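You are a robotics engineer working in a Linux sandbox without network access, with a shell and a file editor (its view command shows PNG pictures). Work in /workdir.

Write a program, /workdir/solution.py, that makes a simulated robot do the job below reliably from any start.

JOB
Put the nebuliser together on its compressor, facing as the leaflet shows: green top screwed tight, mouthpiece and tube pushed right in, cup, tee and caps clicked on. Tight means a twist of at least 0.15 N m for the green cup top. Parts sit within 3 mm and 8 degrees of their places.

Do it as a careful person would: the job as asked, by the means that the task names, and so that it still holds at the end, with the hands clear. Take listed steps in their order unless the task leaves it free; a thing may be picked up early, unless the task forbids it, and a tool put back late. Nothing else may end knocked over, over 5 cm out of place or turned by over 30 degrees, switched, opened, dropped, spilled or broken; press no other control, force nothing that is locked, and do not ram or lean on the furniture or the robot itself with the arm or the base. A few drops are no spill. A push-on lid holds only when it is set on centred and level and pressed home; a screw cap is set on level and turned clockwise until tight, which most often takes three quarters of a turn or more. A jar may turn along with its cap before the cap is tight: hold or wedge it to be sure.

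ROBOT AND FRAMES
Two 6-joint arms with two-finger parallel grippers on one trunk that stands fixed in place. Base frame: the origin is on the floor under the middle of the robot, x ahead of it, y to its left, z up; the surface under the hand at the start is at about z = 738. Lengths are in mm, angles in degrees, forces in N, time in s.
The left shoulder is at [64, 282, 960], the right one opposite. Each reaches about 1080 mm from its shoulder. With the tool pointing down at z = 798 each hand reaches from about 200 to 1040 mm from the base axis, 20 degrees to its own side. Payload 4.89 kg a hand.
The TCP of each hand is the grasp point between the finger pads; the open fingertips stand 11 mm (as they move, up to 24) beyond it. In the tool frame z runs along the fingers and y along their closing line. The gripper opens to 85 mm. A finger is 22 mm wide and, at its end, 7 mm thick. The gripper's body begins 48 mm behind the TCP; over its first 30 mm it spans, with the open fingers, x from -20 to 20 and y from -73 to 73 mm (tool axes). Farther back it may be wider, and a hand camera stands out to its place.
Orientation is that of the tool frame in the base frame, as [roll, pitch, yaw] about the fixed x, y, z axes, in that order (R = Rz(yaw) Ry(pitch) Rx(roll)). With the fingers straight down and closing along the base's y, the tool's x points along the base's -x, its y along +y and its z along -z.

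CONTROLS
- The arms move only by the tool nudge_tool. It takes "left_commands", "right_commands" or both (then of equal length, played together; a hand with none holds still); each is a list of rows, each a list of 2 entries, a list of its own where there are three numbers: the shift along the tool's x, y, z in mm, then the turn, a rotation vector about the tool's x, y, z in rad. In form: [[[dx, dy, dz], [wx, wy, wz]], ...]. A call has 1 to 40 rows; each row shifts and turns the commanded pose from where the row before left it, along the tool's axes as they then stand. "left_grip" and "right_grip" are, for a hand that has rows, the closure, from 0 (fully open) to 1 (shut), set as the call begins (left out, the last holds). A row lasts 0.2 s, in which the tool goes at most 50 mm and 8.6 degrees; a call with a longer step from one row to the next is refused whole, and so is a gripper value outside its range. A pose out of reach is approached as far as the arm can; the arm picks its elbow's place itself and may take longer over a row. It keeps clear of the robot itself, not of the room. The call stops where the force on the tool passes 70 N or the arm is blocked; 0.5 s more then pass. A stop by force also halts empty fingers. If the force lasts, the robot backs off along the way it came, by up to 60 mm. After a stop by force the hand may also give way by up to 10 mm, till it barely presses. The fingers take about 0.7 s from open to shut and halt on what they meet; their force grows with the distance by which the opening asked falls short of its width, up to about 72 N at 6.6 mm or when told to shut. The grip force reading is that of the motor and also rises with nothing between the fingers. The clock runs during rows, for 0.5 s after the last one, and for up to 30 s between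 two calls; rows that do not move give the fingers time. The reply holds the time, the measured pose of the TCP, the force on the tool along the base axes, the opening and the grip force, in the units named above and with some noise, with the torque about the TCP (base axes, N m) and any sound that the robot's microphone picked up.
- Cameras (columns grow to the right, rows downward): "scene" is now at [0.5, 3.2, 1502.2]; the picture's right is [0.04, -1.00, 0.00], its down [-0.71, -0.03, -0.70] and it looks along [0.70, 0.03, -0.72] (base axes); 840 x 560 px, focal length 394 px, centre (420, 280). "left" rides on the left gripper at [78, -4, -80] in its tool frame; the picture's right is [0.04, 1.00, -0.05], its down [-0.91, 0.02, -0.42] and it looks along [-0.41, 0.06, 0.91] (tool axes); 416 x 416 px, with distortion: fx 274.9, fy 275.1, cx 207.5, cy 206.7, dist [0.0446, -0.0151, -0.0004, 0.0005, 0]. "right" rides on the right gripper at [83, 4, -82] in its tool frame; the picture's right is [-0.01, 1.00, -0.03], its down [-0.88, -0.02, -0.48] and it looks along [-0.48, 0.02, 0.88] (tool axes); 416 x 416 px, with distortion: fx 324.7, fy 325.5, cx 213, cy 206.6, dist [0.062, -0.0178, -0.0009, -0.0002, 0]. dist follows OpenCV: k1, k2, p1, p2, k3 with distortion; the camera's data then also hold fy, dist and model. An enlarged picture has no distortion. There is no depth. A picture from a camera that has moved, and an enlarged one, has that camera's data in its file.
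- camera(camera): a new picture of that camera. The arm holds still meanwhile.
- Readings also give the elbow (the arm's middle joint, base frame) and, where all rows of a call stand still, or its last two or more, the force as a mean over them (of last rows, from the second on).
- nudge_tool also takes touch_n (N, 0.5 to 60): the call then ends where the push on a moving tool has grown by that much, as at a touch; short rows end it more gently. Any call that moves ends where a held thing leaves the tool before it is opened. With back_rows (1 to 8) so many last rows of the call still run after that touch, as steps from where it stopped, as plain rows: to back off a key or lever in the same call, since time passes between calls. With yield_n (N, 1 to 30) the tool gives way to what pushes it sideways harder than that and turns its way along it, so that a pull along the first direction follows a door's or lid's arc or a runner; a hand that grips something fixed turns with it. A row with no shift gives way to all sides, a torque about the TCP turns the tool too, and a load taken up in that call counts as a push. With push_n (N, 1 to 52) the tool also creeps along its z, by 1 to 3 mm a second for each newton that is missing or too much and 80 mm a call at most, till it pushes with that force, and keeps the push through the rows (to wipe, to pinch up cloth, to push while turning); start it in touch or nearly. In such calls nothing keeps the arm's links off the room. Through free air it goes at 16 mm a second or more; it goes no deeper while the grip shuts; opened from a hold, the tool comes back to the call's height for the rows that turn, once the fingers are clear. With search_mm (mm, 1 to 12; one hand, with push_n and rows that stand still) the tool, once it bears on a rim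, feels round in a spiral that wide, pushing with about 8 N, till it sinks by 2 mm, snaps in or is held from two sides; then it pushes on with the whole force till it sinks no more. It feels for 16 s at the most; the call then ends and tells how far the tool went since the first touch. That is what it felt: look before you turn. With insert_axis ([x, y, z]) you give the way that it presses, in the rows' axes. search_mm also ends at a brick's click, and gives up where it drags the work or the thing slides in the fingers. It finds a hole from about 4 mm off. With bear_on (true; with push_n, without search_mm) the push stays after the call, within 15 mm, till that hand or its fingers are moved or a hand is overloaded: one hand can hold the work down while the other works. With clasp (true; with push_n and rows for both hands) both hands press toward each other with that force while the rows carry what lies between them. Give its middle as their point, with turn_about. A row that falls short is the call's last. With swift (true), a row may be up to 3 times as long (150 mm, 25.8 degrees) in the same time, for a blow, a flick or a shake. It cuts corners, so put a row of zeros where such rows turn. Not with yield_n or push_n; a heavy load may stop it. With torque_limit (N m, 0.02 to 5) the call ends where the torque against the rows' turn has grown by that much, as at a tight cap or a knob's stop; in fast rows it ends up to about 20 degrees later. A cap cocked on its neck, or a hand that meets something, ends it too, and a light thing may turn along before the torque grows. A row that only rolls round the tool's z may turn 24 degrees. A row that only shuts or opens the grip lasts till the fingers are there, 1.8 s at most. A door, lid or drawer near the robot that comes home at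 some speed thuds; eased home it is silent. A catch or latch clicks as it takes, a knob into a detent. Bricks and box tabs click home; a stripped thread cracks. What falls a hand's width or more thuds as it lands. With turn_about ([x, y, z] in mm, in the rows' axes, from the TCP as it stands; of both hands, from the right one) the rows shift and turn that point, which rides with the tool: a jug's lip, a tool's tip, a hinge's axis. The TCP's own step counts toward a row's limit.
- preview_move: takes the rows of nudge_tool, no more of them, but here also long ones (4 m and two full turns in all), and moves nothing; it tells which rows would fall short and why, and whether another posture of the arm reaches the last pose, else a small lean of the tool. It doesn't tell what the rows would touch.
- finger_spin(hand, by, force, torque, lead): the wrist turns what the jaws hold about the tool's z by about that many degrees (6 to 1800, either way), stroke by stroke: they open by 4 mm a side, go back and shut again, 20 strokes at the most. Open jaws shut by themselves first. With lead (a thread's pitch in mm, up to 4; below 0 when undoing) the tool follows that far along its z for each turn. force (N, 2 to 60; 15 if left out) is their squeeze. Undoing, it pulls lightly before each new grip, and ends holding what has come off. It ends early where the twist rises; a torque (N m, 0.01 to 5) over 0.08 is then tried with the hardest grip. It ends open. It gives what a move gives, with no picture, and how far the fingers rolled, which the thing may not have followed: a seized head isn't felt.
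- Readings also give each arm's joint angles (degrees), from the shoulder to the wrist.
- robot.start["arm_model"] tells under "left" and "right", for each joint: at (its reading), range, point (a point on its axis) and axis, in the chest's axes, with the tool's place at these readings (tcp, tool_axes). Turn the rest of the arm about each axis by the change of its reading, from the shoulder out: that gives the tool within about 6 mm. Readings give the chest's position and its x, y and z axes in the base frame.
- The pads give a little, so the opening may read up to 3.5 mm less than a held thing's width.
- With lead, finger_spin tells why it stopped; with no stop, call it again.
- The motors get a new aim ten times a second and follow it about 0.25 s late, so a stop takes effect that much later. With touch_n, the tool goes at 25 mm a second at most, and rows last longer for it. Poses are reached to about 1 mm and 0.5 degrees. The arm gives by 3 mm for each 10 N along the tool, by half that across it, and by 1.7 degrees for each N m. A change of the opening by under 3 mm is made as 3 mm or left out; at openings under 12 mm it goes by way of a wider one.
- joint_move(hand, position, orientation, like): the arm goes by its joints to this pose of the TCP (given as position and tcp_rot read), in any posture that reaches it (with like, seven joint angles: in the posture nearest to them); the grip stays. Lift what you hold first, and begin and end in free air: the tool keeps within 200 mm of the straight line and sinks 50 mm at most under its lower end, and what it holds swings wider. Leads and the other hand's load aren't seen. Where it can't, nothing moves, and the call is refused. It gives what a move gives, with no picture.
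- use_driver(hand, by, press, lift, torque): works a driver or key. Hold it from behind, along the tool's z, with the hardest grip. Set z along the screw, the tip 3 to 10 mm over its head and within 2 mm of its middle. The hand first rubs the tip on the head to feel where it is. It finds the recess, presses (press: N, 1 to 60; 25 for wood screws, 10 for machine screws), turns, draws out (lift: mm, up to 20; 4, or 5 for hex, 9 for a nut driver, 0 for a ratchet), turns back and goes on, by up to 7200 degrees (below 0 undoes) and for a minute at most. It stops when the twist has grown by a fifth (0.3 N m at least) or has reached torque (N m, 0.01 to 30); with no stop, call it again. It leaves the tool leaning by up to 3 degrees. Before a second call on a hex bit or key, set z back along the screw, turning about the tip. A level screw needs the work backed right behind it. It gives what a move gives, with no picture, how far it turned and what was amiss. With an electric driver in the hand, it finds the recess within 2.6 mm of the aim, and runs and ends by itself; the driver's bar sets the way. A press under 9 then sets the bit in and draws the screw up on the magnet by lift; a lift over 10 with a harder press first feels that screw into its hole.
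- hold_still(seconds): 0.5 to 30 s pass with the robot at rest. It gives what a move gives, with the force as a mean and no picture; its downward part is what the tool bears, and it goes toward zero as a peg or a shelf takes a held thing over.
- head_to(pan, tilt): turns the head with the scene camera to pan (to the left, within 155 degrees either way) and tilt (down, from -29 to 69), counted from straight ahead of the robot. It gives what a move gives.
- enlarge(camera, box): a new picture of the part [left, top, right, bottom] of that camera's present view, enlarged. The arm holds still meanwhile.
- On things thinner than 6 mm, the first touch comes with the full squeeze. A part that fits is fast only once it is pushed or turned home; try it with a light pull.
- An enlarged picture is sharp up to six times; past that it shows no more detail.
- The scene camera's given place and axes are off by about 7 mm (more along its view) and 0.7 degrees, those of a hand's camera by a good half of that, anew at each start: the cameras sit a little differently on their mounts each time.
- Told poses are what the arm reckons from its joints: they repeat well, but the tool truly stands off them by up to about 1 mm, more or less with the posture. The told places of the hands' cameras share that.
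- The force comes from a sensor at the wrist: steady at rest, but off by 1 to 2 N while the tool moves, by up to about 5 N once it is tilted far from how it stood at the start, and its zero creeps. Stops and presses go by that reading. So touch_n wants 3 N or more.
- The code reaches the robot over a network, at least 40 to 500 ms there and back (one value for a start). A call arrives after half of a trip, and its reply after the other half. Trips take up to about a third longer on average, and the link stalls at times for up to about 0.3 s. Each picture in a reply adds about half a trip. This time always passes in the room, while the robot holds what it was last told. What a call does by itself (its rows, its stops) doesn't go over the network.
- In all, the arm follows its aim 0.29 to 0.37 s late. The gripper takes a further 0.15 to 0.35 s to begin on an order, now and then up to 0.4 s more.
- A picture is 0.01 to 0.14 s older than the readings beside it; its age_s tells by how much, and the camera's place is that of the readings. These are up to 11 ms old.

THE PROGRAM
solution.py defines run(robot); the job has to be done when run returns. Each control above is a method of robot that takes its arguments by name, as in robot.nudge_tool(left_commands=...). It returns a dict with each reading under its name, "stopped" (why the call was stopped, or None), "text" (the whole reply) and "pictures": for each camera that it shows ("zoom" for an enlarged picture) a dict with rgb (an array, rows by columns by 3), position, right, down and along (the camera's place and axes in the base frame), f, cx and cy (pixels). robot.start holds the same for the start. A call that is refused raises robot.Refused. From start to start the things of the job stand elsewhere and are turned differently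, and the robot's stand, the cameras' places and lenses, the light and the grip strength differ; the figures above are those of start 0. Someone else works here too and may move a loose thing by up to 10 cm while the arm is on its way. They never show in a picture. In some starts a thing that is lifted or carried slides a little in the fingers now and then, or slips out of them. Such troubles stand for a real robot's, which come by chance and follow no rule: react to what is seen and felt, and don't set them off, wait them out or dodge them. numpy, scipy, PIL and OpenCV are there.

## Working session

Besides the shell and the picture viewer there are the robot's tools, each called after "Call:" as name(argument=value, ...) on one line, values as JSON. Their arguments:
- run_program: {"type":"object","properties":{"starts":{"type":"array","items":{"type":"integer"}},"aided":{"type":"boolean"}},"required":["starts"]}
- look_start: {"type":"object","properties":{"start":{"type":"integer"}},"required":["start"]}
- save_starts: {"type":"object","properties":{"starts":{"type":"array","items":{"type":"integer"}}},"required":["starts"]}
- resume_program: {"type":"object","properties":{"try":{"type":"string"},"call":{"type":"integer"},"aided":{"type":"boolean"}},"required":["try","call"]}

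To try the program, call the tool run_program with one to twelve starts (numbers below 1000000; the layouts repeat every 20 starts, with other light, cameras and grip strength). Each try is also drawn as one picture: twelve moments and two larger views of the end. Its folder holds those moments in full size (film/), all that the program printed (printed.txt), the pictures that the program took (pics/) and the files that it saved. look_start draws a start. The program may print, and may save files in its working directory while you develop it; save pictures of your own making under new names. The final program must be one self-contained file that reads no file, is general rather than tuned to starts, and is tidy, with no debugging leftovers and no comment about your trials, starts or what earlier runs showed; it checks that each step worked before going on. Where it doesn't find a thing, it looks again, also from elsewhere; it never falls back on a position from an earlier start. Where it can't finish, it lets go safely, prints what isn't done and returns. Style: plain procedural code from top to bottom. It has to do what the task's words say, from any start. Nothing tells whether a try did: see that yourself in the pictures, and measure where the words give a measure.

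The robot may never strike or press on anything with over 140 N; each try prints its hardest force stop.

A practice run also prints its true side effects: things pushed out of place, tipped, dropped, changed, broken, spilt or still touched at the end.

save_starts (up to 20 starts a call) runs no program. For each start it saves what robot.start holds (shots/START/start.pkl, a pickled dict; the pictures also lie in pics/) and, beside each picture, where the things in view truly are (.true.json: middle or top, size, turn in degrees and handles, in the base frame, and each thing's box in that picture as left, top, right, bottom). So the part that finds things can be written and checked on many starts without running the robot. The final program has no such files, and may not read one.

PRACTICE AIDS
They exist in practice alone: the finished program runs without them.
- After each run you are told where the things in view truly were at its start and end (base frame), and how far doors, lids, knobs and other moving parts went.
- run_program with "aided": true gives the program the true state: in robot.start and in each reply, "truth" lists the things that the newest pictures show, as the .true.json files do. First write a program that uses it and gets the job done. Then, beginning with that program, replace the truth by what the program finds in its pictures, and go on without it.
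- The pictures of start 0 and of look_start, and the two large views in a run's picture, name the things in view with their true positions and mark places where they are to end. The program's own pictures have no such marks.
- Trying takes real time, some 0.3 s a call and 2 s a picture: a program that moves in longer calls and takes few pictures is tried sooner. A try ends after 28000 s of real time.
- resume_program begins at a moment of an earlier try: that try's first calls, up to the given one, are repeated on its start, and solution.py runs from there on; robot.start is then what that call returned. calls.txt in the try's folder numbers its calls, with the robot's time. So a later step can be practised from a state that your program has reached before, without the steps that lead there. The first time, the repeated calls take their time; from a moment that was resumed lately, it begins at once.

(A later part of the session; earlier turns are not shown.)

```bash
cd /workdir && cat dev/p5_run.py && cat dev/p4_hand.py
```

```text
# ---------------------------------------------------------------- the job

def begin(robot):
    job.clear()
    job.update({'robot': robot, 'readings': robot.start, 'scale': 1.0, 'table': 738.0, 'measured': False,
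                'in place': False, 'clicks due': 0, 'bracing': {}, 'failed': [], 'trying': [], 'fussy': True,
                'bumped': False, 'poses': {}, 'done': [], 'held': dict.fromkeys(HANDS), 'tare': {}, 'table colour': {},
                'camera error': {camera: np.zeros(6) for camera in HANDS + ('scene',)}})
    job['table top'] = block(EX * 600, np.eye(3), [200, 350, 2000])
    job['room'] = {'table': block(UP * (job['table'] - 50), np.eye(3), [1500, 1500, 50])}
    job['shapes'] = {name: make_shape(name) for name in [*SEATS, 'compressor', 'rack']}
    job['shapes']['built'] = job['shapes']['compressor']
    job['arm'] = {hand: arm_lengths(hand) for hand in HANDS}
    job['aim'] = {hand: tool_pose(hand) for hand in HANDS}
    job['lens'] = {camera: as_shot(camera, picture) for camera, picture in robot.start['pictures'].items()}
    job['mount'] = {hand: compose(inverse(tool_pose(hand)), job['lens'][hand]['told']) for hand in HANDS}


def survey():
    """Empty the hands and see where everything is."""
    for hand in HANDS:
        if job['held'][hand]:
            put_aside(hand)
    scene = overview()
    if not job['measured']:
        find_room(scene)
        measure_compressor(scene)
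        scene = overview()
        correct_head(scene)
        find_room(scene)
        if 'plant' not in job['room']:
            find_plant(corner_view())
        if 'leaflet' in job['room']:
            middle, axes, half, _ = job['room']['leaflet']
            find_leaflet(wide_view(middle - axes[:, 2] * half[2] - EX * 40))
        find_rack(scene)
        job['measured'] = True
    else:
        check_compressor(scene)
    take_stock(scene)


def put_on(name):
    """Put a part on, or finish that if it is already on its seat."""
    if name not in job['poses']:
        raise Setback(f'the {name} is not found')
    again = started(name)
    if again and name != 'top' and name not in SIDEWAYS:
        press(name)
    elif again and has_swung(name):
        retighten()
    else:
        hand = take_seated(name) if again else bring(name)
        if name in SIDEWAYS:
            push_in(hand, again)
        else:
            slide_on(hand)
        if name == 'top':
            screw(hand, again)
        let_go(hand)
        if job['clicks due'] > 0:
            press('cap' if name in SIDEWAYS else name)
    inspect(name)
    if name in ROLLING:
        square_up(name)
    if job['fussy'] and job['clicks due'] > 0:
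        raise Setback('no click was heard')
    job['done'].append(name)
    job['shapes']['built'] = make_shape('compressor', job['done'])


def persevere(step):
    """Try a step, after a new look round whenever it fails and less fussily in the end; tells if it worked."""
    job['failed'], job['bumped'], job['clicks due'] = [], False, int(step in CLICKING)
    for attempt in range(10):
        job['trying'], job['fussy'] = [], attempt < 3
        try:
            if attempt or not job['measured']:
                survey()
            if step in SEATS:
                put_on(step)
            else:
                retighten()
            return True
        except (Setback, job['robot'].Refused) as setback:
            print(f'{step}: {setback}')
            job['failed'] += job['trying']
    return False


def run(robot):
    begin(robot)
    call('head_to', pan=0, tilt=48)
    steps = [*SEATS, 'last check of the top']
    while steps and persevere(steps[0]):
        steps.pop(0)
    for hand in HANDS:
        with suppress(Setback, robot.Refused):
            if job['held'][hand]:
                put_aside(hand)
        with suppress(Setback, robot.Refused):
            rest(hand)
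    print('Not done: ' + ', '.join(steps) if steps else 'The nebuliser is put together.')


# ---------------------------------------------------------------- choosing a grip

def lean_of(R):
    return angle(R[:, 2], -UP)


def strain(hand, pose):
    """How awkward a pose is for an arm."""
    away = (pose[0] - job['arm'][hand]['base']) * [1, 1, 0]
    return 0.2 * lean_of(pose[1]) + 0.015 * angle(pose[1][:, 1], np.cross(UP, away)) + 0.01 * norm(away)


def grips(name):
    """Ways to close the fingers on a part as it lies: the tool's axes, the width and the points to cover."""
    P, R = job['poses'][name]
    for closing, width, a, b in HOLDS[name]:
        stretch = P + np.linspace(a, b, 25) @ R.T * job['scale']
        across = unit(np.cross(R[:, 2], UP + EX * 0.01)) if closing is None else R @ closing
        for y, roll, lean in product((across, -across), range(-90, 90, 15) if closing is None else [0],
                                     (0, 6, -6, 12, -12, 24, -24, 36, -36, 44, -44, 52, -52, 60, -60)):
            T = turn(R[:, 2], roll) @ turn(y, lean) @ tool_axes(y * y[2] - UP, y)
            if lean_of(T) < 62 and abs(T[2, 1]) < 0.55:
                yield T, width * job['scale'], stretch


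def bites(T, width, stretch, floors):
    """Places for the fingertips that stay above the floors (normal, level), with their merit, the best first."""
    length, along, z = norm(stretch[-1] - stretch[0]), unit(stretch[-1] - stretch[0]), T[:, 2]
    middle = stretch.mean(0)
    stations = np.arange(-(length // 6) - 1, length // 6 + 2) * 3
    tips = (middle + stations[:, None, None] * along + np.array([[7.5], [5], [2.5]]) * z).reshape(-1, 3)
    for up, level in floors:
        lacking = level + 1.8 + 11 * abs(T[:, 0] @ up) + (width / 2 + 12) * abs(T[:, 1] @ up) - tips @ up
        tips -= z * np.maximum(lacking, 0)[:, None] / max(-z @ up, 0.1)
    q = (stretch - tips[:, None]) @ T
    inset = np.minimum(14 - np.abs(q[..., 0]), np.minimum(-q[..., 2], 37 + q[..., 2]))
    hold = np.clip(inset / 6, 0, 1).mean(1) * length
    merits = 10 * np.log(np.clip(hold, 0.1, min(0.7 * length, 22))) - 0.1 * norm(tips - middle)
    distinct = {tuple(np.round(tips[i])): (merits[i], tips[i]) for i in np.argsort(-merits) if hold[i] > 1.2}
    return list(distinct.values())


def room_for(hand, name, pose, gap, but=()):
    """The clearance of the hand at a part and on its ways in and out, as far as it matters."""
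    room = 8
    for there in (pose, backed(pose, 20), backed(pose, 50), shifted(pose, UP * 25), shifted(pose, UP * 60)):
        room = min(room, clearance(hand, there, gap, (name, 'table') + but))
        if room < 1:
            break
    return room


def braces(hand, name):
    """Grasps on the end of the tee's pipe that is opposite a part's seat, easiest first, with the room they need."""
    out, width = seat_of(name)[1][:, 2], PIPE_WIDTH * job['scale']
    point, across = on_compressor(-27 * SIDEWAYS[name], 0, SEATS[name][0]), np.cross(out, UP)
    found = []
    for roll, (lean, side) in product((0, 20, -20, 40, -40, 60, -60),
                                      ((0, -1), (15, -1), (30, -1), (45, -1), (60, -1), (60, 1), (75, 1))):
        T = turn(out, roll) @ turn(across, lean) @ tool_axes(-UP, across * side)
        grasp = backed((point, T), tip_reach(width) - 7)
        if all(clearance(hand, backed(grasp, back), width + 10, (name,)) > 2 for back in (0, 25, 50)):
            balls = arm_balls(hand, grasp, width + 10)
            way_in = [balls[balls[:, 3] > 15] + np.r_[(UP + 3 * SIDE[hand] * EY) * rise - T[:, 2] * 50, 0]
                      for rise in (0, 25, 50)]
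            found.append((grasp, np.vstack([balls] + way_in)))
    return sorted(found, key=lambda option: strain(hand, option[0]))


def plan(name, goals, seating):
    """The best way (hand, grasp, width, goal) to take a part to one of the poses that goals(tool axes) gives."""
    pose = job['poses'][name]
    points, options = points_of(name, pose), []
    most_lean = 62 if not seating else 2 if name == 'top' else 26
    under = tuple(part for part in job['done'] if seating and name not in SIDEWAYS and
                  norm((seat_of(part)[0] - seat_of(name)[0])[:2]) < 5)
    for T, width, stretch in grips(name):
        ends = [(goal, (goal[0], goal[1] @ pose[1].T @ T)) for goal in goals(T)]
        ends = [(goal, tool) for goal, tool in ends if lean_of(tool[1]) < most_lean]
        if not ends:
            continue
        up = pose[1] @ ends[0][0][1][2]
        floors = [(UP, points[:, 2].min())]
        if not seating or name not in SIDEWAYS:
            floors.append((up, (points @ up).min() + (SUNK.get(name, 0) * job['scale'] if seating else -0.5)))
        places = bites(T, width, stretch, floors)[:30 if name in SIDEWAYS else 2]
        for hand in HANDS:
            easiest = sorted(ends, key=lambda end: strain(hand, end[1]))[:12]
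            failures = sum(side == hand and norm(rotvec(axes.T @ pose[1].T @ T)) < 0.7 for side, axes in job['failed'])
            cost = strain(hand, (pose[0], T)) + strain(hand, easiest[0][1]) + 3 * failures
            options += [(merit - cost, hand, backed((tip, T), tip_reach(width)), width, easiest)
                        for merit, tip in places if failures < CHANCES]
    helpers = {hand: braces(OTHER[hand], name) for hand in HANDS if seating and name in SIDEWAYS}
    best, best_merit = None, -np.inf
    for merit, hand, grasp, width, ends in sorted(options, key=lambda option: -option[0]):
        if merit <= best_merit:
            break
        room = room_for(hand, name, grasp, width + 10)
        merit -= 1.5 * (8 - room)
        for goal, _ in ends if room >= 1 and merit > best_merit else []:
            tool = compose(goal, compose(inverse(pose), grasp))
            hover = shifted(tool, goal[1][:, 2] * 40 * seating + UP * 60)
            if posture(hand, hover) and room_for(hand, name, tool, width + 10, under) >= 1:
                between = max([0] + [ball_gap(balls, arm_balls(hand, tool, width + 10))
                                     for _, balls in helpers[hand]]) if helpers else 50
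                if between > 20 and merit - 0.3 * max(50 - between, 0) > best_merit:
                    best, best_merit = (hand, grasp, width, goal), merit - 0.3 * max(50 - between, 0)
                break
    return best


def free_spot(name, near):
    """A roomy place on the table that both hands reach well."""
    spots = GRID[::10, ::10].reshape(-1, 3) + UP * job['table']
    room = np.minimum(room_left(spots + UP * 10, obstacles((name, 'table'))), 130) + np.minimum(on_table(spots), 170)
    return spots[np.argmax(room - 0.3 * norm(spots[:, :2] - [540, np.clip(near[1], -150, 150)]))]


def laid_down(name, R, T, tip, spot):
    """Poses on spot for a part now turned R in a tool turned T, with its axis tip degrees from upright."""
    heading = unit((R[:, 2] + 0.01 * R[2, 2] * T[:, 2]) * [1, 1, 0] + EX * 1e-6)
    R = swing(R[:, 2], UP * np.cos(np.radians(tip)) + heading * np.sin(np.radians(tip))) @ R
    P = set_on(name, R, spot)[0] - spot
    return [compose((spot, turn(UP, yaw)), (P, R)) for yaw in range(0, 360, 30)]


def resting_tip(name, R):
    """The angle from upright at which a part that is turned about so rests on the table."""
    tip = min(RESTING[name], key=lambda tip: abs(tip - angle(R[:, 2], UP)))
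    if name in SIDEWAYS and tip % 180:
        return 101 if name == 'mouthpiece' and abs(R[2, 0]) < 0.35 else 90
    return tip


def plan_seating(name):
    P, R = seat_of(name)
    seats = [(P, R @ turn(UP, a)) for a in range(0, 360, 180 if name in FACING else 15)]
    return plan(name, lambda T: seats, True)


def plan_righting(name):
    """A way to put a part on a free spot, up to a quarter turn nearer to how it is to sit."""
    P, R = job['poses'][name]
    spot, tip = free_spot(name, P), resting_tip(name, R)
    if tip == {'mouthpiece': 101, 'tube': 90}.get(name, 0):
        return None
    if name == 'mouthpiece':
        flat = [set_on(name, turn(UP, yaw) @ turn(EX, 101) @ turn(UP, roll), spot)
                for yaw in range(0, 360, 30) for roll in (0, 180)]
        way = plan(name, lambda T: flat, False)
        if way or tip == 0:
            return way
    return plan(name, lambda T: laid_down(name, R, T, 0 if 0 < tip < 110 else 90, spot), False)


def plan_fetching(name):
    """A way to put a part on a free spot as it lies, turned so that the work on it can go on from there."""
    P, R = job['poses'][name]
    goals, failed, job['failed'] = [], job['failed'], []
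    for goal in laid_down(name, R, pointing_down(), resting_tip(name, R), free_spot(name, P)):
        job['poses'][name] = goal
        if plan_seating(name) or plan_righting(name):
            goals.append(goal)
    job['poses'][name], job['failed'] = (P, R), failed
    way = plan(name, lambda T: goals, False)
    if not way:
        raise Setback(f'no hand can get at the {name}')
    return way


# ---------------------------------------------------------------- handling

def part_view(hand, name, pose):
    length, radius = size_of(name)
    return close_up(hand, middle_of(name, pose), np.hypot(length, 2 * radius) + 30)


def close_on(hand, name, grasp, width):
    """Feel the way in from just behind a grasp, and close the fingers there."""
    tare(hand)
    glide(hand, backed(grasp, 2), 5, touch_n=5)
    if norm(felt(hand)) < 5 and norm(tool_pose(hand)[0] - grasp[0]) < 7:
        settle(hand, grasp)
        set_gap(hand, width - (9 if name in SIDEWAYS or name == 'tee' else 5.5))
        if -4 < reading(hand, 'finger_gap') - width < 2.5:
            return
        set_gap(hand, width + 10)
    glide(hand, backed(grasp, 50))
    raise Setback(f'the fingers got no hold of the {name}')


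def take(name, hand, grasp, width):
    """Take hold of a part, and measure how it sits in the fingers."""
    grip = hand, job['poses'][name][1].T @ grasp[1]
    rest(OTHER[hand])
    set_gap(hand, width + 10)
    job['trying'] = [grip] * CHANCES  # a grip that the hand can't get to is given up at once
    travel(hand, backed(grasp, 50))
    job['trying'] = [grip]
    pose = job['poses'].pop(name)
    seen, share = fit(name, pose, [part_view(hand, name, pose)], FINE, LEVEL)
    if share < 0.45:
        raise Setback(f'the {name} is not where it was')
    close_on(hand, name, shifted(grasp, middle_of(name, seen) - middle_of(name, pose)), width)
    freedom = (LEVEL, np.eye(3)) if abs(pose[1][2, 2]) > 0.996 else (PINCHED, grasp[1])
    job['held'][hand] = name, compose(inverse(tool_pose(hand)), seen)
    seen, _ = fit(name, seen, [part_view(hand, name, seen)], FINE, *freedom)
    job['held'][hand] = name, compose(inverse(tool_pose(hand)), seen)


def has_slid(hand):
    """Whether the held part has shifted much in the fingers. Its place in them is taken anew if another fits better."""
    name, in_hand = job['held'][hand]
    shots = [part_view(hand, name, compose(tool_pose(hand), in_hand))]
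    tool = tool_pose(hand)
    pose = compose(tool, in_hand)
    seen, share = pose, fit(name, pose, shots, FINE[-1:])[1]
    for spreads, firm in ((FINE, PINCHED), (COARSE, SLID)):
        other, better = fit(name, pose, shots, spreads, firm, tool[1])
        if better > share + 0.1:
            seen, share = other, better
    slid = share < 0.5 or apart(pose, seen) > 4.5
    if name in ROLLING:
        rolled = fit(name, seen, shots, FINE * 2, SEATED, seen[1])[0][1]
        seen = seen[0], swing(rolled[:, 2], seen[1][:, 2]) @ rolled
    job['held'][hand] = name, compose(inverse(tool), seen)
    return slid


def tool_for(hand, goal):
    return compose(goal, inverse(job['held'][hand][1]))


def let_go(hand):
    ease(hand)
    if job['held'][hand]:
        name, in_hand = job['held'][hand]
        job['poses'][name], job['held'][hand] = compose(tool_pose(hand), in_hand), None
    set_gap(hand, reading(hand, 'finger_gap') + 11)
    glide(hand, backed(job['aim'][hand], 50), 12)


def set_down(hand, goal):
    """Set the held part on the table by touch, and see how it has come to rest."""
    name = job['held'][hand][0]
    travel(hand, shifted(tool_for(hand, goal), UP * 35))
    has_slid(hand)
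    glide(hand, shifted(tool_for(hand, goal), UP * 14), 4)
    tare(hand)
    advance(hand, tool_for(hand, goal), -UP, 2.5, 5)
    let_go(hand)
    if not examine(name, foot_of(name, goal), 15):
        del job['poses'][name]
        raise Setback(f'the {name} did not stay where it was put')


def put_aside(hand):
    """Leave the held part on its seat or a free spot, or else, if there is no way to one, right under the hand."""
    name, in_hand = job['held'][hand]
    P, R = compose(tool_pose(hand), in_hand)
    if on_seat(name, (P, R)):
        return let_go(hand)
    with suppress(Setback):
        rest(OTHER[hand])
    goal = max((goal for near in (P, resting_pose(hand)[0])
                for goal in laid_down(name, R, tool_pose(hand)[1], resting_tip(name, R), free_spot(name, near))),
               key=lambda goal: 5 * room_for(hand, name, tool_for(hand, goal), None)
               - strain(hand, tool_for(hand, goal)))
    under = set_on(name, R, np.r_[middle_of(name, (P, R))[:2], job['table']])
    shut_in = not route(hand, shifted(tool_for(hand, goal), UP * 35), 10)
    set_down(hand, under if shut_in and room_for(hand, name, tool_for(hand, under), None) > 0 else goal)


def hold_before(hand, before, away):
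    """Carry the held part near to its seat, and see that it is still held as it was."""
    name = job['held'][hand][0]
    travel(hand, shifted(tool_for(hand, compose(seat_of(name), before)), away))
    if has_slid(hand) and job['fussy']:
        raise Setback(f'the {name} slid in the fingers')


def bring(name):
    """Get a part into a hand, over the table if it has to be turned, and hold it just before its seat."""
    for _ in range(5):
        for hand in HANDS:
            rest(hand)
        way = plan_seating(name)
        hand, grasp, width, goal = way or plan_righting(name) or plan_fetching(name)
        take(name, hand, grasp, width)
        shift(hand, UP * 40, 10)
        if way:
            break
        set_down(hand, goal)
        job['failed'] = []  # in a new place every grip gets a new chance
    else:
        raise Setback(f'the {name} could not be turned the right way')
    before = UP * (SEATS[name][1] * job['scale'] + 5), seat_of(name)[1].T @ goal[1]
    hold_before(hand, before, goal[1][:, 2] * 12 + UP * 60 if name in SIDEWAYS else UP * 50)
    if name in SIDEWAYS:
        follow_compressor([look_from(OTHER[hand], on_compressor(0, 0, 60), 220, 0, 10, 220)])
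        hold_before(hand, before, goal[1][:, 2] * 12)
    else:
        follow_compressor([compressor_view(hand)])
    settle(hand, tool_for(hand, compose(seat_of(name), before)))
    tare(hand)
    return hand


def way_home(hand):
    """The tool's pose with the held part slid right home, and the direction of that."""
    name, in_hand = job['held'][hand]
    way = -seat_of(name)[1][:, 2]
    return shifted(tool_pose(hand), way * ((seat_of(name)[0] - compose(tool_pose(hand), in_hand)[0]) @ way)), way


def push(hand, most):
    """Push the held part toward its place, up to a force; gives how far short it ends."""
    return advance(hand, *way_home(hand), most, 5)


def feel_round(hand):
    """Feel for the opening with a part that has landed on its rim."""
    ease(hand)
    stay(hand, 5, push_n=12, search_mm=5, insert_axis=(way_home(hand)[1] @ job['aim'][hand][1]).tolist())


def withdraw(hand, start):
    """Give up on a part that won't go on, and draw it clear without letting go."""
    ease(hand)
    glide(hand, shifted(start, -15 * way_home(hand)[1]), 4)
    raise Setback(f"the {job['held'][hand][0]} did not slide onto its seat")


def slide_on(hand):
    """Slide the held part down onto its seat with a light push."""
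    start, left_over = job['aim'][hand], SEATS[job['held'][hand][0]][2] * job['scale']
    short = push(hand, 7)
    if short > left_over:
        short = push(hand, 14)
    if short > left_over:
        feel_round(hand)
        short = push(hand, 14)
    if short > left_over or short < -5:
        withdraw(hand, start)


def from_above(point, gap, yaws, leans=(0,)):
    """The hand and the pose that get the fingertips to a point most easily; leaning, they get their low edge there."""
    options = []
    for hand, yaw, lean in product(HANDS, yaws, leans):
        R = pointing_down(yaw, lean)
        pose = point - R @ [11 * np.sign(lean), 0, tip_reach(gap)], R
        room = min(clearance(hand, shifted(pose, UP * rise), gap, tuple(job['poses'])) for rise in (0, 50))
        cost = strain(hand, pose) + 3 * lean + 0.05 * norm(pose[0] - job['aim'][hand][0]) - min(room, 10)
        options.append((cost, hand, pose))
    return min(options, key=lambda option: option[0])[1:]


def press(name):
    """Press a part home with the fingertips, till it clicks if a click is due."""
    gap = 28 * job['scale'] if name == 'cup' else 2
    short = max(job['poses'][name][0][2] - seat_of(name)[0][2], 0)
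    hand, home = from_above(seat_of(name)[0] + UP * size_of(name)[0], gap, range(-90, 91, 30), (0, 10, 20))
    rest(OTHER[hand])
    travel(hand, backed(home, short + 30))
    set_gap(hand, gap)
    settle(hand, backed(home, short + 3))
    tare(hand)
    advance(hand, home, -UP, FIRM if name in CLICKING or job['clicks due'] > 0 else 10, 6)
    ease(hand)
    shift(hand, UP * 40)


def take_seated(name):
    """Take hold of a part that is on its seat; gives the hand."""
    for hand in HANDS:
        rest(hand)
    way = plan(name, lambda T: [job['poses'][name]], True)
    if not way:
        raise Setback(f'no hand can get at the {name}')
    take(name, *way[:3])
    return way[0]


def askew(name):
    """How far a seated part is turned about its axis from facing as the leaflet shows."""
    x, y, _ = job['poses'][name][1][:, 0] @ seat_of(name)[1]
    return (np.degrees(np.arctan2(y, x)) + 90) % 180 - 90


def square_up(name):
    """Turn a seated part straight if it is askew."""
    P, off = job['poses'][name][0], askew(name)
    if abs(off) > 4:
        hand = take_seated(name)
        straight = compose((P, turn(seat_of(name)[1][:, 2], -off)), shifted(job['aim'][hand], -P))
        send(hand, line(job['aim'][hand], straight, degrees=1), torque_limit=0.5 if name in SIDEWAYS else 0.25)
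        let_go(hand)
        inspect(name)
    if abs(askew(name)) > 6:
        raise Setback(f'the {name} is askew')


def twist(hand):
    return (reading(hand, 'wrist_torque') - job['tare'][hand][1])[2]


def roll(hand, degrees, step, **options):
    P, R = job['aim'][hand]
    angles = np.linspace(0, degrees, int(abs(degrees) / step) + 1)[1:]
    return send(hand, [(P, R @ turn(UP, a)) for a in angles] + [(P, R @ turn(UP, degrees))] * 2, **options)


def tighten(hand, degrees):
    """Twist clockwise by single degrees, till the top is tight or the compressor turns along; tells if it is tight.

    The hand bears down meanwhile, which holds the compressor to the table.
    """
    advance(hand, tool_pose(hand), -UP, 10, 3)
    twists = [0, twist(hand)]
    while len(twists) < degrees + 2 and twists[-1] < TIGHT and not 0.3 < twists[-1] < max(twists[:-1]) + 0.01:
        roll(hand, 1, 1)
        twists.append(twist(hand))
    return max(twists) > 0.2


def screw(hand, again):
    """Turn the held top clockwise, stroke by stroke, till it is tight; one that has stuck is first eased back."""
    width = reading(hand, 'finger_gap')
    if again:
        roll(hand, -60, 6)
    for _ in range(36):
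        if -SIDE[hand] * reading(hand, 'joint angles')[6] > 90:
            ease(hand)
            set_gap(hand, width + 12)
            roll(hand, -180, 20)
            set_gap(hand, width - 6)
        if (roll(hand, 30, 2.5, push_n=10, torque_limit=0.2)['stopped'] or twist(hand) > 0.15) and tighten(hand, 11):
            return
    let_go(hand)
    raise Setback('the top did not get tight')


def has_swung(name):
    """Whether a part in the tee has swung aside with it, the way that undoes the top."""
    offset = middle_of(name, job['poses'][name]) - middle_of(name, seat_of(name))
    return np.cross(seat_of(name)[1][:, 2], offset)[2] > 2


def retighten():
    """Make sure that the top is still tight, by a twist of the tee, with which it turns."""
    width, (x, y, _) = PIPE_WIDTH * job['scale'], job['poses']['compressor'][1][:, 0]
    yaw = np.degrees(np.arctan2(y, x))
    height = SEATS['tube'][0] - 7
    hand, grasp = from_above(on_compressor(0, 0, height), width, (yaw, yaw + 180))
    rest(OTHER[hand])
    set_gap(hand, width + 12)
    travel(hand, backed(grasp, 50))
    follow_compressor([compressor_view(hand)])
    close_on(hand, 'tee', (on_compressor(0, 0, height) + UP * tip_reach(width), grasp[1]), width)
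    start, tight = job['aim'][hand], tighten(hand, 7)
    if not tight:
        glide(hand, start)
    let_go(hand)
    if not tight or job['clicks due'] > 0:
        press('cap')
        raise Setback('the top or the tee has come loose')


def brace(hand, name):
    """Hold the tee, clear of the other hand, so that the compressor can't slide or tip when a part is pushed in."""
    width = PIPE_WIDTH * job['scale']
    other = arm_balls(OTHER[hand], way_home(OTHER[hand])[0], 40)
    set_gap(hand, width + 10)
    for grasp, balls in sorted(braces(hand, name), key=lambda option: -min(ball_gap(option[1], other), 42)):
        if ball_gap(balls, other) > 14 and route(hand, backed(grasp, 50)):
            travel(hand, backed(grasp, 50))
            return close_on(hand, 'tee', grasp, width)
    raise Setback('no hand can hold the tee')


def push_in(hand, again):
    """Push the held part right into the tee while the other hand holds against it."""
    name, start = job['held'][hand][0], job['aim'][hand]
    brace(OTHER[hand], name)
    job['bracing'] = {OTHER[hand]: tool_pose(OTHER[hand])[0]}
    try:
        if push(hand, 22) > SEATS[name][2] * job['scale']:
            feel_round(hand)
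        if (push(hand, 28) > 0.8 or again) and push(hand, FIRM - 5) > 8:
            withdraw(hand, start)
        ease(hand)
    finally:
        job['bracing'] = {}
        let_go(OTHER[hand])


def inspect(name):
    """See that a part sits in its place."""
    point = middle_of(name, seat_of(name))
    hand = min(HANDS, key=lambda hand: norm(job['aim'][hand][0] - point))
    shots = two_views(hand, point, 200, 10)
    follow_compressor(shots)
    (P, R), (home, axes) = job['poses'][name], seat_of(name)
    out = axes[:, 2]
    fits = [fit(name, (home + out * short, swing(R[:, 2], out) @ R), shots, firm=SEATED, axes=axes)
            for short in (0, (P - home) @ out)]
    loose, share = fit(name, (P, R), shots)
    pose, share = max(fits + [(loose, share - 0.1)], key=lambda result: result[1])
    if share < 0.4:
        del job['poses'][name]
        raise Setback(f'the {name} is not seen on its seat')
    job['poses'][name] = straightened(name, pose)
    P, R = compose(inverse(seat_of(name)), pose)
    proud = P[2] > (1.2 if name in SIDEWAYS and job['fussy'] else 1.8)
    if proud or norm(middle_of(name, pose) - middle_of(name, seat_of(name))) > 2.7 or angle(R[:, 2], UP) > 6:
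        raise Setback(f'the {name} is not right home')
```

```bash
cd /workdir && cat dev/p3_find.py
```

```text
# ---------------------------------------------------------------- finding things

def overview():
    """One sharp picture of the whole table, joined from enlarged ones, with both arms drawn back."""
    for hand in HANDS:
        rest(hand)
    whole = call('camera', camera='scene')['pictures']['scene']
    height = 2 * int(min(0.21 * whole['f'], whole['cx'] / 4.5))
    width = 3 * height // 2
    left, top = int(whole['cx'] - 1.5 * width), int(whole['cy'] - 0.74 * height)
    rows = []
    for v in (top, top + height):
        tiles = []
        for u in (left, left + width, left + 2 * width):
            tile = call('enlarge', camera='scene', box=[u, v, u + width, v + height])['pictures']['zoom']['rgb']
            tiles.append(tile * np.float32(whole['rgb'][v:v + height, u:u + width].mean() / tile.mean()))
        rows.append(np.hstack(tiles))
    rgb = np.vstack(rows)
    zoom = len(rgb) / (2 * height)
    return as_shot('scene', dict(whole, rgb=rgb * (85 / np.median(rgb)), f=whole['f'] * zoom,
                                 cx=(whole['cx'] - left) * zoom, cy=(whole['cy'] - top) * zoom))


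def covered(shot, solids):
    """The pixels that the hands and these blocks cover."""
    C, A = camera_pose(shot)
    mask = np.zeros(shot['rgb'].shape[:2], np.uint8)
    hands = [block(ball[:3], A, [0, 0, 0], ball[3] + 8) for ball in shot['balls'] if (ball[:3] - C) @ A[:, 2] > 45]
    corners = np.array([(x, y, z) for x in (-1, 1) for y in (-1, 1) for z in (-1, 1)])
    ring = np.array([turn(UP, a) @ EX for a in range(0, 360, 30)])
    for middle, axes, half, radius in hands + solids:
        points = middle + (corners[:, None] * half + ring * radius).reshape(-1, 3) @ axes.T
        cv2.fillConvexPoly(mask, cv2.convexHull(np.clip(project(shot, points), -9000, 9000).astype(np.int32)), 1)
    return mask


def on_table(points):
    """How far inside the table's edges points lie."""
    return -block_distance(job['table top'], points)


def colour_at(shot, pixels):
    return sample(shot['log'], pixels) @ np.array([[1 / 3, 1, 0], [1 / 3, -1, -1], [1 / 3, 0, 1]], np.float32)


def plan_view(shot, height, solids=()):
    """A picture as seen from straight above on a level: each cell's colour against the table's, and if it is seen."""
    pixels = project(shot, GRID + UP * (job['table'] + height))
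    inside = ((pixels > 1) & (pixels < np.array(shot['rgb'].shape[1::-1]) - 2)).all(-1)
    seen = inside & (sample(covered(shot, list(solids)), pixels) == 0)
    colour = colour_at(shot, pixels)
    if shot['camera'] not in job['table colour']:
        job['table colour'][shot['camera']] = np.median(colour[seen & (on_table(GRID) > 0)], axis=0)
    return colour - job['table colour'][shot['camera']], seen


def likeness(colour, name):
    """How well colours match a thing's; a deeper shade of its tint matches, too."""
    brightness, tint = COLOURS[name][0], np.array(COLOURS[name][1:])
    deeper = np.maximum(norm(colour[..., 1:]) / max(1.2 * norm(tint), 0.3), 1)[..., None]
    off = np.hypot((colour[..., 0] - brightness) / 0.3,
                   norm(colour[..., 1:] / deeper - tint) / (0.025 + 0.3 * norm(tint)))
    return np.exp(-off ** 2 / (2 if job['fussy'] else 5))


def place_pattern(cells, patches, yaws, height):
    """The level pose in which patches (weight, x, y, half x, half y, rounding) gather most from cells, and how well."""
    reach = int(max(np.hypot(abs(x) + a, abs(y) + b) + r for _, x, y, a, b, r in patches) / CELL) + 1
    steps = np.arange(-reach, reach + 1) * CELL
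    around = np.stack(np.meshgrid(steps, steps, 0, indexing='ij'), -1)[:, :, 0]
    pattern = sum(weight * (block_distance(block((x, y, 0), np.eye(3), (a, b, 1), r), around) < 0)
                  for weight, x, y, a, b, r in patches).astype(np.float32)
    results = []
    for yaw in yaws:
        turned = cv2.warpAffine(pattern, cv2.getRotationMatrix2D((reach, reach), float(yaw), 1), pattern.shape)
        sums = cv2.filter2D(cells.astype(np.float32), -1, turned, borderType=cv2.BORDER_CONSTANT)
        place = GRID.reshape(-1, 3)[sums.argmax()] + UP * (job['table'] + height)
        results.append(((place, turn(UP, yaw)), sums.max() / np.abs(pattern).sum()))
    return max(results, key=lambda result: result[1])


def contrast(shot, channel, enough, solids=()):
    """A plan view from -1 to 1 of where a cell has less or more of a colour than the cells round it."""
    colour, seen = plan_view(shot, 0, solids)
    near, wide = (ndimage.gaussian_filter(colour[..., channel], blur / CELL) for blur in (3, 14))
    return np.clip((near - wide) / enough, -1, 1) * seen


def find_leaflet(shot):
    """The leaflet, from its bright foot on the table; only the first picture, which has both ends, centres it."""
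    case = blocks_of('compressor', job['poses']['compressor'])[:1] if 'compressor' in job['poses'] else []
    patches = [patch for half in (190, 205, 220, 235) for patch in ((1, 6, 0, 6, half, 0), (-1, -10, 0, 10, half, 0))]
    cells = contrast(shot, 0, 0.06, grown(case, 8)) * (on_table(GRID) > 40)
    (P, R), match = place_pattern(cells, patches, range(-20, 21), 0)
    if match > 0.35:
        if 'leaflet' in job['room']:
            P = P + R[:, 1] * ((job['room']['leaflet'][0] - P) @ R[:, 1])
        R = R @ turn(EY, 35)
        job['room']['leaflet'] = block(P + R @ [2, 0, 176], R, [4, 235, 180])


def find_plant(shot):
    """The plant, from its red pot."""
    colour, seen = plan_view(shot, 30)
    (P, R), match = place_pattern((colour[..., 1] > 0.22) & seen & (on_table(GRID) > 0), [(1, 0, 0, 0, 0, 45)], [0], 30)
    if match > 0.35:
        job['room']['plant'] = block(P + UP * 90, R, [0, 0, 120], 62)


def find_room(shot):
    """The table, which is bluer than all round it, the walls beside it, the potted plant and the leaflet."""
    patches = [(sign, 0, 612 - 12 * sign, 400, 11, 0) for sign in (1, -1)]
    patches += [(sign / 3, 0, 20 * sign - 625, 400, 19, 0) for sign in (1, -1)]
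    patches += [(sign, 12 * sign - 428, 0, 11, 550, 0) for sign in (1, -1)]
    patches += [(sign / 3, 435 - 20 * sign, 0, 19, 550, 0) for sign in (1, -1)]
    (P, R), _ = place_pattern(contrast(shot, 2, 0.008), patches, range(-15, 16), 0)
    job['table top'] = block(P, R, [425, 612, 2000])
    job['room']['table'] = block(P - UP * 50, R, [1500, 1500, 50])
    job['room']['side wall'] = block(P + R @ [0, 712, 0], R, [1500, 100, 900])
    job['room']['back wall'] = block(P + R @ [525, 0, 0], R, [100, 1500, 900])
    find_plant(shot)
    job['room'].pop('leaflet', None)
    if not job['in place']:
        with suppress(Setback):
            move_compressor(spot_compressor(shot))
    find_leaflet(shot)


def spot_compressor(shot):
    """The compressor's pose from the dark marks on its white top."""
    s = job['scale']
    x, y = CASE_MIDDLE[:2] * s
    patches = [(1.5, x, y, 82 * s, 53 * s, 8), (-0.5, x, y, 98 * s, 69 * s, 8), (-3, 0, 0, 0, 0, 18 * s),
               (-6, *SOCKET_AT[:2] * s, 0, 0, 13 * s), (-1, -15 * s, 49 * s, 29 * s, 13 * s, 0)]
    height = 2 * CASE_HALF[2] * s
    colour, seen = plan_view(shot, height + 5)
    if 'leaflet' in job['room']:
        middle, axes, half, _ = job['room']['leaflet']
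        depth, aside, _ = np.moveaxis((GRID + UP * job['table'] - middle) @ axes, -1, 0)
        seen &= (depth < 0) | (np.abs(aside) > half[1] + 40)
    white = (colour[..., 0] > 0.22) & (colour[..., 1] - 0.5 * np.abs(colour[..., 2]) > -0.09)
    cells = np.where(white, 1, -1) * seen * (on_table(GRID) > 0)
    (P, R), match = place_pattern(cells, patches, range(0, 360, 3), height)
    if match < 0.3:
        raise Setback('the compressor is not seen')
    return P, R


def nearer_hand(point):
    return 'left' if point[1] > 0 else 'right'


def wide_view(point):
    hand = nearer_hand(point)
    rest(OTHER[hand])
    return look_from(hand, np.r_[point[:2], job['table']], 480, 0, -15, 400)


def corner_view():
    """A picture from the head with the right hand moved aside; at rest it hides the table's far corner."""
    travel('right', shifted(resting_pose('right'), -160 * EY))
    return as_shot('scene', call('camera', camera='scene')['pictures']['scene'])


def lookouts():
    """Places to look down on for what the head doesn't see: round the compressor, then all over the table."""
    P, R = job['table top'][:2]
    places = [P + R @ [x, y, 0] for x in (120, -180) for y in (0, 330, -330)]
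    if 'compressor' in job['poses']:
        return [on_compressor(*CASE_MIDDLE) + turn(UP, a) @ EX * 130 for a in (0, 90, -90)] + places
    return places


def search_compressor(scene):
    for point in [None] + lookouts():
        with suppress(Setback):
            return spot_compressor(scene if point is None else wide_view(point))
    raise Setback('the compressor is not found')


def find_compressor(scene):
    """Find the bare compressor, and take pictures of its top from all round with both hands' cameras."""
    move_compressor(search_compressor(scene))
    shots = []
    for hand in HANDS:
        rest(OTHER[hand])
        move_compressor(spot_compressor(look_from(hand, on_compressor(25, 25, 0), 420, 0, -20, 380)))
        shots.append(close_up(hand, on_compressor(25, 25, 0), 210))
        shots += [look_from(hand, on_compressor(25, 25, 0), 190, *view)
                  for view in ((-80, -10, 170), (0, 30, 190), (80, 15, 330))]
        rest(hand)
    return shots


def measure_compressor(scene):
    """Measure the compressor, which also gives the kit's scale, the table's height and the hand cameras' errors."""
    job['scale'], job['camera error'] = 1.0, {camera: np.zeros(6) for camera in job['lens']}
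    spreads = [7] * 5 + [5] * 4 + [3] * 4 + [2, 2, 1.5, 1.5, 1, 1, 0.7, 0.5, 0.4, 0.4]
    if calibrate(find_compressor(scene), spreads) < 0.5:
        raise Setback('the compressor is not measured well')
    job['table'], job['in place'] = on_compressor(0, 0, -2 * CASE_HALF[2])[2], True


def correct_head(scene):
    """Make the head's camera agree with the hands' on where the compressor is."""
    C, A = camera_pose(scene)
    with suppress(Setback):
        error = swing(spot_compressor(scene)[0] - C, job['poses']['compressor'][0] - C)
        job['camera error']['scene'][3:] += rotvec(error) @ A


def edge_maps(shot, point, half):
    """How strong the edges are in eight directions round a point, at a pixel a mm."""
    per_mm = shot['f'] / norm(point - camera_pose(shot)[0])
    steps = np.arange(-half, half + 1) * per_mm
    pixels = project(shot, point) + np.stack(np.meshgrid(steps, steps), -1)
    down, right = np.gradient(sample(cv2.GaussianBlur(shot['log'], (0, 0), 0.4 * per_mm), pixels), axis=(0, 1))
    rise = np.array([norm(right * np.cos(a) + down * np.sin(a)) for a in np.arange(8) * np.pi / 8])
    rise = np.maximum(rise - 1.5 * np.roll(rise, 4, 0), 0)
    return ndimage.gaussian_filter(rise / (rise + 0.06), (0, 0.8, 0.8)), pixels[0, 0], per_mm


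def points_of(name, pose):
    return job['shapes'][name]['rims'][:, 0] @ pose[1].T * job['scale'] + pose[0]


def set_on(name, R, point):
    """The pose of a part that rests with its middle over point."""
    P = point - middle_of(name, (0, R))
    return P + UP * (point[2] - points_of(name, (P, R))[:, 2].min()), R


def resting_turns(name):
    every = {'tube': 5, 'mouthpiece': 8}.get(name, 12)
    for tip, roll in [(tip, 0) for tip in RESTING[name]] + [(90, roll) for roll in ROLLED.get(name, ())]:
        yaws = range(0, 360, every) if tip % 180 else range(0, 180, every) if name in FACING else [0]
        yield from (turn(UP, yaw) @ turn(EX, tip) @ turn(UP, roll) for yaw in yaws)


def colour_share(name, pose, shots):
    middle = middle_of(name, pose)
    points = middle + (points_of(name, pose) - middle) * 0.75
    return np.mean([likeness(colour_at(shot, project(shot, points)[None]) - job['table colour'][shot['camera']], name)
                    for shot in shots])


def recognise(name, shots, point, reach):
    """The pose of a part that rests within reach of point, and the share of its edges that the pictures show."""
    maps = [edge_maps(shot, point, int(reach + size_of(name)[0] + 25)) for shot in shots]
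    steps = np.arange(-reach, reach + 1, 1.5)
    offsets = np.stack(np.meshgrid(steps, steps, (0, 4)[:len(shots)]), -1).reshape(-1, 3)
    guesses = []
    for R in resting_turns(name):
        P, score = set_on(name, R, point)[0], 0
        for shot, (strength, corner, per_mm) in zip(shots, maps):
            X, T, weight = (a[::2] for a in outline(job['shapes'][name], (camera_pose(shot)[0] - P) @ R / job['scale']))
            X = X @ R.T * job['scale'] + P
            along = project(shot, X + T @ R.T) - project(shot, X)
            direction = np.round(np.arctan2(along[:, 0], -along[:, 1]) * 8 / np.pi).astype(int) % 8
            stride = [1, strength.shape[2]]
            cells = np.round((project(shot, X) - corner) / per_mm).astype(int) @ stride + direction * strength[0].size
            moves = np.round((project(shot, point + offsets) - project(shot, point)) / per_mm).astype(int) @ stride
            score = score + strength.take(moves[:, None] + cells, mode='clip') @ weight / (weight.sum() + 10)
        guesses.append((score.max(), (P + offsets[score.argmax()], R)))
    fits = [fit(name, pose, shots, firm=np.full(6, 0.01) if len(shots) > 1 else LEVEL)
            for _, pose in sorted(guesses, key=lambda guess: -guess[0])[:3 * len(shots)]]
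    pose, share = max(fits, key=lambda result: result[1])
    return pose, share * min(colour_share(name, pose, shots) / 0.25, 1)


def candidates(name, shot):
    """The places on the table where a picture has edges and the part's colour, the likeliest first."""
    length, radius = size_of(name)
    colour, seen = plan_view(shot, 14, grown(obstacles((name, 'rack', 'table', 'side wall', 'back wall')), 3))
    seen &= on_table(GRID) > 15
    edges = np.minimum(norm(np.concatenate(np.gradient(colour, axis=(0, 1)), -1)) / 0.1, 1) ** 2 * seen
    blur = 0.3 * np.sqrt(2 * radius * length) / CELL
    score = (ndimage.gaussian_filter(likeness(colour, name) * seen, blur)
             * np.minimum(ndimage.gaussian_filter(edges, blur), 0.5))
    for _ in range(6):
        point = GRID.reshape(-1, 3)[score.argmax()]
        if score.max() < 0.03:
            break
        score[norm(GRID - point) < length / 2 + 15] = 0
        yield point + UP * job['table']


def two_views(hand, point, width, lean=0):
    rest(OTHER[hand])
    first = look_from(hand, point, width, -50, lean, 190)
    return [first, look_from(hand, point, width, 45, lean, 190, [first])]


def foot_of(name, pose):
    return np.r_[middle_of(name, pose)[:2], points_of(name, pose)[:, 2].min()]


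def straightened(name, pose):
    """A nearly upright pose made quite so."""
    axis = pose[1][:, 2]
    if abs(axis[2]) < 0.996:
        return pose
    R = swing(axis, UP * np.sign(axis[2])) @ pose[1]
    return middle_of(name, pose) - middle_of(name, (0, R)), R


def examine(name, point, reach):
    """Look closely for a part near point, and note its pose if it is there."""
    length, radius = size_of(name)
    for hand in (nearer_hand(point), OTHER[nearer_hand(point)]):
        with suppress(Setback):
            shots = two_views(hand, point + UP * 15, np.hypot(length, 2 * radius) + 2 * reach + 15)
            pose, share = recognise(name, shots, point, reach)
            if share > 0.57:
                job['poses'][name] = straightened(name, pose)
            return share > 0.57
    return False


def locate(name, shot):
    sightings = sorted((recognise(name, [shot], point, 12 + size_of(name)[0] / 4) for point in candidates(name, shot)),
                       key=lambda sighting: -sighting[1])
    return any(share > 0.25 and examine(name, foot_of(name, pose), 18) for pose, share in sightings[:3])


def find_rack(scene):
    a, b = RACK_HALF[:2] * job['scale']
    patches = [(2, 0, 0, a, b, 0), (-1, 0, 0, a + 10, b + 10, 0)]
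    colour, seen = plan_view(scene, 3)
    cells = np.where(likeness(colour, 'rack') > 0.3, 1, -1) * seen * (on_table(GRID) > 30)
    (P, R), match = place_pattern(cells, patches, range(0, 180, 2), 0)
    if match < 0.25:
        return
    shots = two_views(nearer_hand(P), P, 220)
    guesses = [(P + UP * lift, R @ turn(UP, yaw)) for yaw, lift in ((0, 0), (180, 0), (0, RACK_HEIGHT - 3))]
    spreads = (12, 12, 8, 8, 5, 5, 3, 2, 1, 0.7, 0.5)
    (P, R), _ = max((fit('rack', pose, shots, spreads, LEVEL) for pose in guesses), key=lambda result: result[1])
    job['poses']['rack'] = (P + UP * 3, R @ turn(EX, 180)) if P[2] > job['table'] + 5 else (P, R)


def take_stock(scene):
    """Find each loose part, or make sure that it still lies where it did."""
    missing = []
    for name in (name for name in COLOURS if name in SEATS and name not in job['done']):
        if name in job['poses']:
            point = foot_of(name, job['poses'][name])
            if started(name) or recognise(name, [scene], point, 20)[1] > 0.55 or examine(name, point, 18):
                continue
            del job['poses'][name]
        if not locate(name, scene):
            missing.append(name)
    for point in lookouts():
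        if missing:
            with suppress(Setback):
                shot = wide_view(point)
                missing = [name for name in missing if not locate(name, shot)]
    for name in missing:
        examine(name, on_compressor(*CASE_MIDDLE[:2], 0), 85)


def on_compressor(*point):
    P, R = job['poses']['compressor']
    return P + R @ point * job['scale']


def move_compressor(pose):
    """Note a new pose of the compressor, and move what sits on it along."""
    for name in [name for name in SEATS if started(name)]:
        job['poses'][name] = compose(pose, compose(inverse(job['poses']['compressor']), job['poses'][name]))
    job['poses']['compressor'] = pose


def faces_so(pose, shots):
    """Whether the vents and the filter lie as this pose of the compressor has them; its round tower fits any turn."""
    terms = [edge_terms('compressor', pose, shot, FINE[-1]) for shot in shots]
    X, _, _, sure, weight = map(np.concatenate, zip(*terms))
    weight = weight * (norm((X - pose[0])[:, :2]) > 30) * (X[:, 2] < pose[0][2] + 35)
    return sure @ weight + 10 > (0.47 if job['fussy'] else 0.3) * weight.sum()


def follow_compressor(shots, guesses=()):
    """Measure the compressor anew, together with what sits on it, near its last pose or one of the guesses."""
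    job['shapes']['compressor'] = make_shape('compressor', [name for name in SEATS if started(name)])
    fits = [fit('compressor', guess, shots, spreads, LEVEL) for guess in (job['poses']['compressor'], *guesses)
            for spreads in (FINE, (3, 3, 2, 2) + FINE, COARSE)]
    pose, share = max(fits, key=lambda result: result[1])
    job['in place'] = share > 0.45 and faces_so(pose, shots)
    if not job['in place']:
        raise Setback('the compressor is not where it was')
    move_compressor(pose)


def either_way(pose):
    """A pose of the compressor, and the one with its case turned end for end; parts on it hide the marks that tell."""
    P, R = pose
    return [pose, (P + R @ (CASE_MIDDLE * [2, 2, 0]) * job['scale'], R @ turn(UP, 180))]


def check_compressor(scene):
    """See that the compressor stands where it did, and else find it anew, from too high to touch what sits on it."""
    point = on_compressor(20, 10, 30)
    if job['in place']:
        with suppress(Setback):
            follow_compressor([look_from(nearer_hand(point), point, 220, 0, -10, 330)])
    if not job['in place']:
        guesses = either_way(search_compressor(scene))
        point = (guesses[0][0] + guesses[1][0]) / 2 + UP * 30
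        hand = nearer_hand(point)
        rest(OTHER[hand])
        with suppress(Setback):
            guesses += either_way(spot_compressor(look_from(hand, point, 420, 0, -20, 360)))
        follow_compressor([look_from(hand, point, 230, yaw, -15, 340) for yaw in (-60, 60)], guesses)


def compressor_view(hand):
    """A picture of the compressor past the part that this hand holds."""
    shot = close_up(hand, on_compressor(25, 20, 25) if 'tee' not in job['done'] else on_compressor(10, 8, 70), 210)
    return dict(shot, balls=np.vstack([shot['balls'], load_balls(hand, tool_pose(hand))]))


def seat_of(name):
    P, R = local_seat(name)
    return compose(job['poses']['compressor'], (P * job['scale'], R))


def on_seat(name, pose):
    P, R = compose(inverse(seat_of(name)), pose)
    return norm(P[:2]) < 4 and -12 < P[2] < SEATS[name][1] - 2 and angle(R[:, 2], UP) < 9


def started(name):
    """Whether a part sits on its seat, at least part of the way."""
    return name in job['done'] or name in job['poses'] and on_seat(name, job['poses'][name])
```

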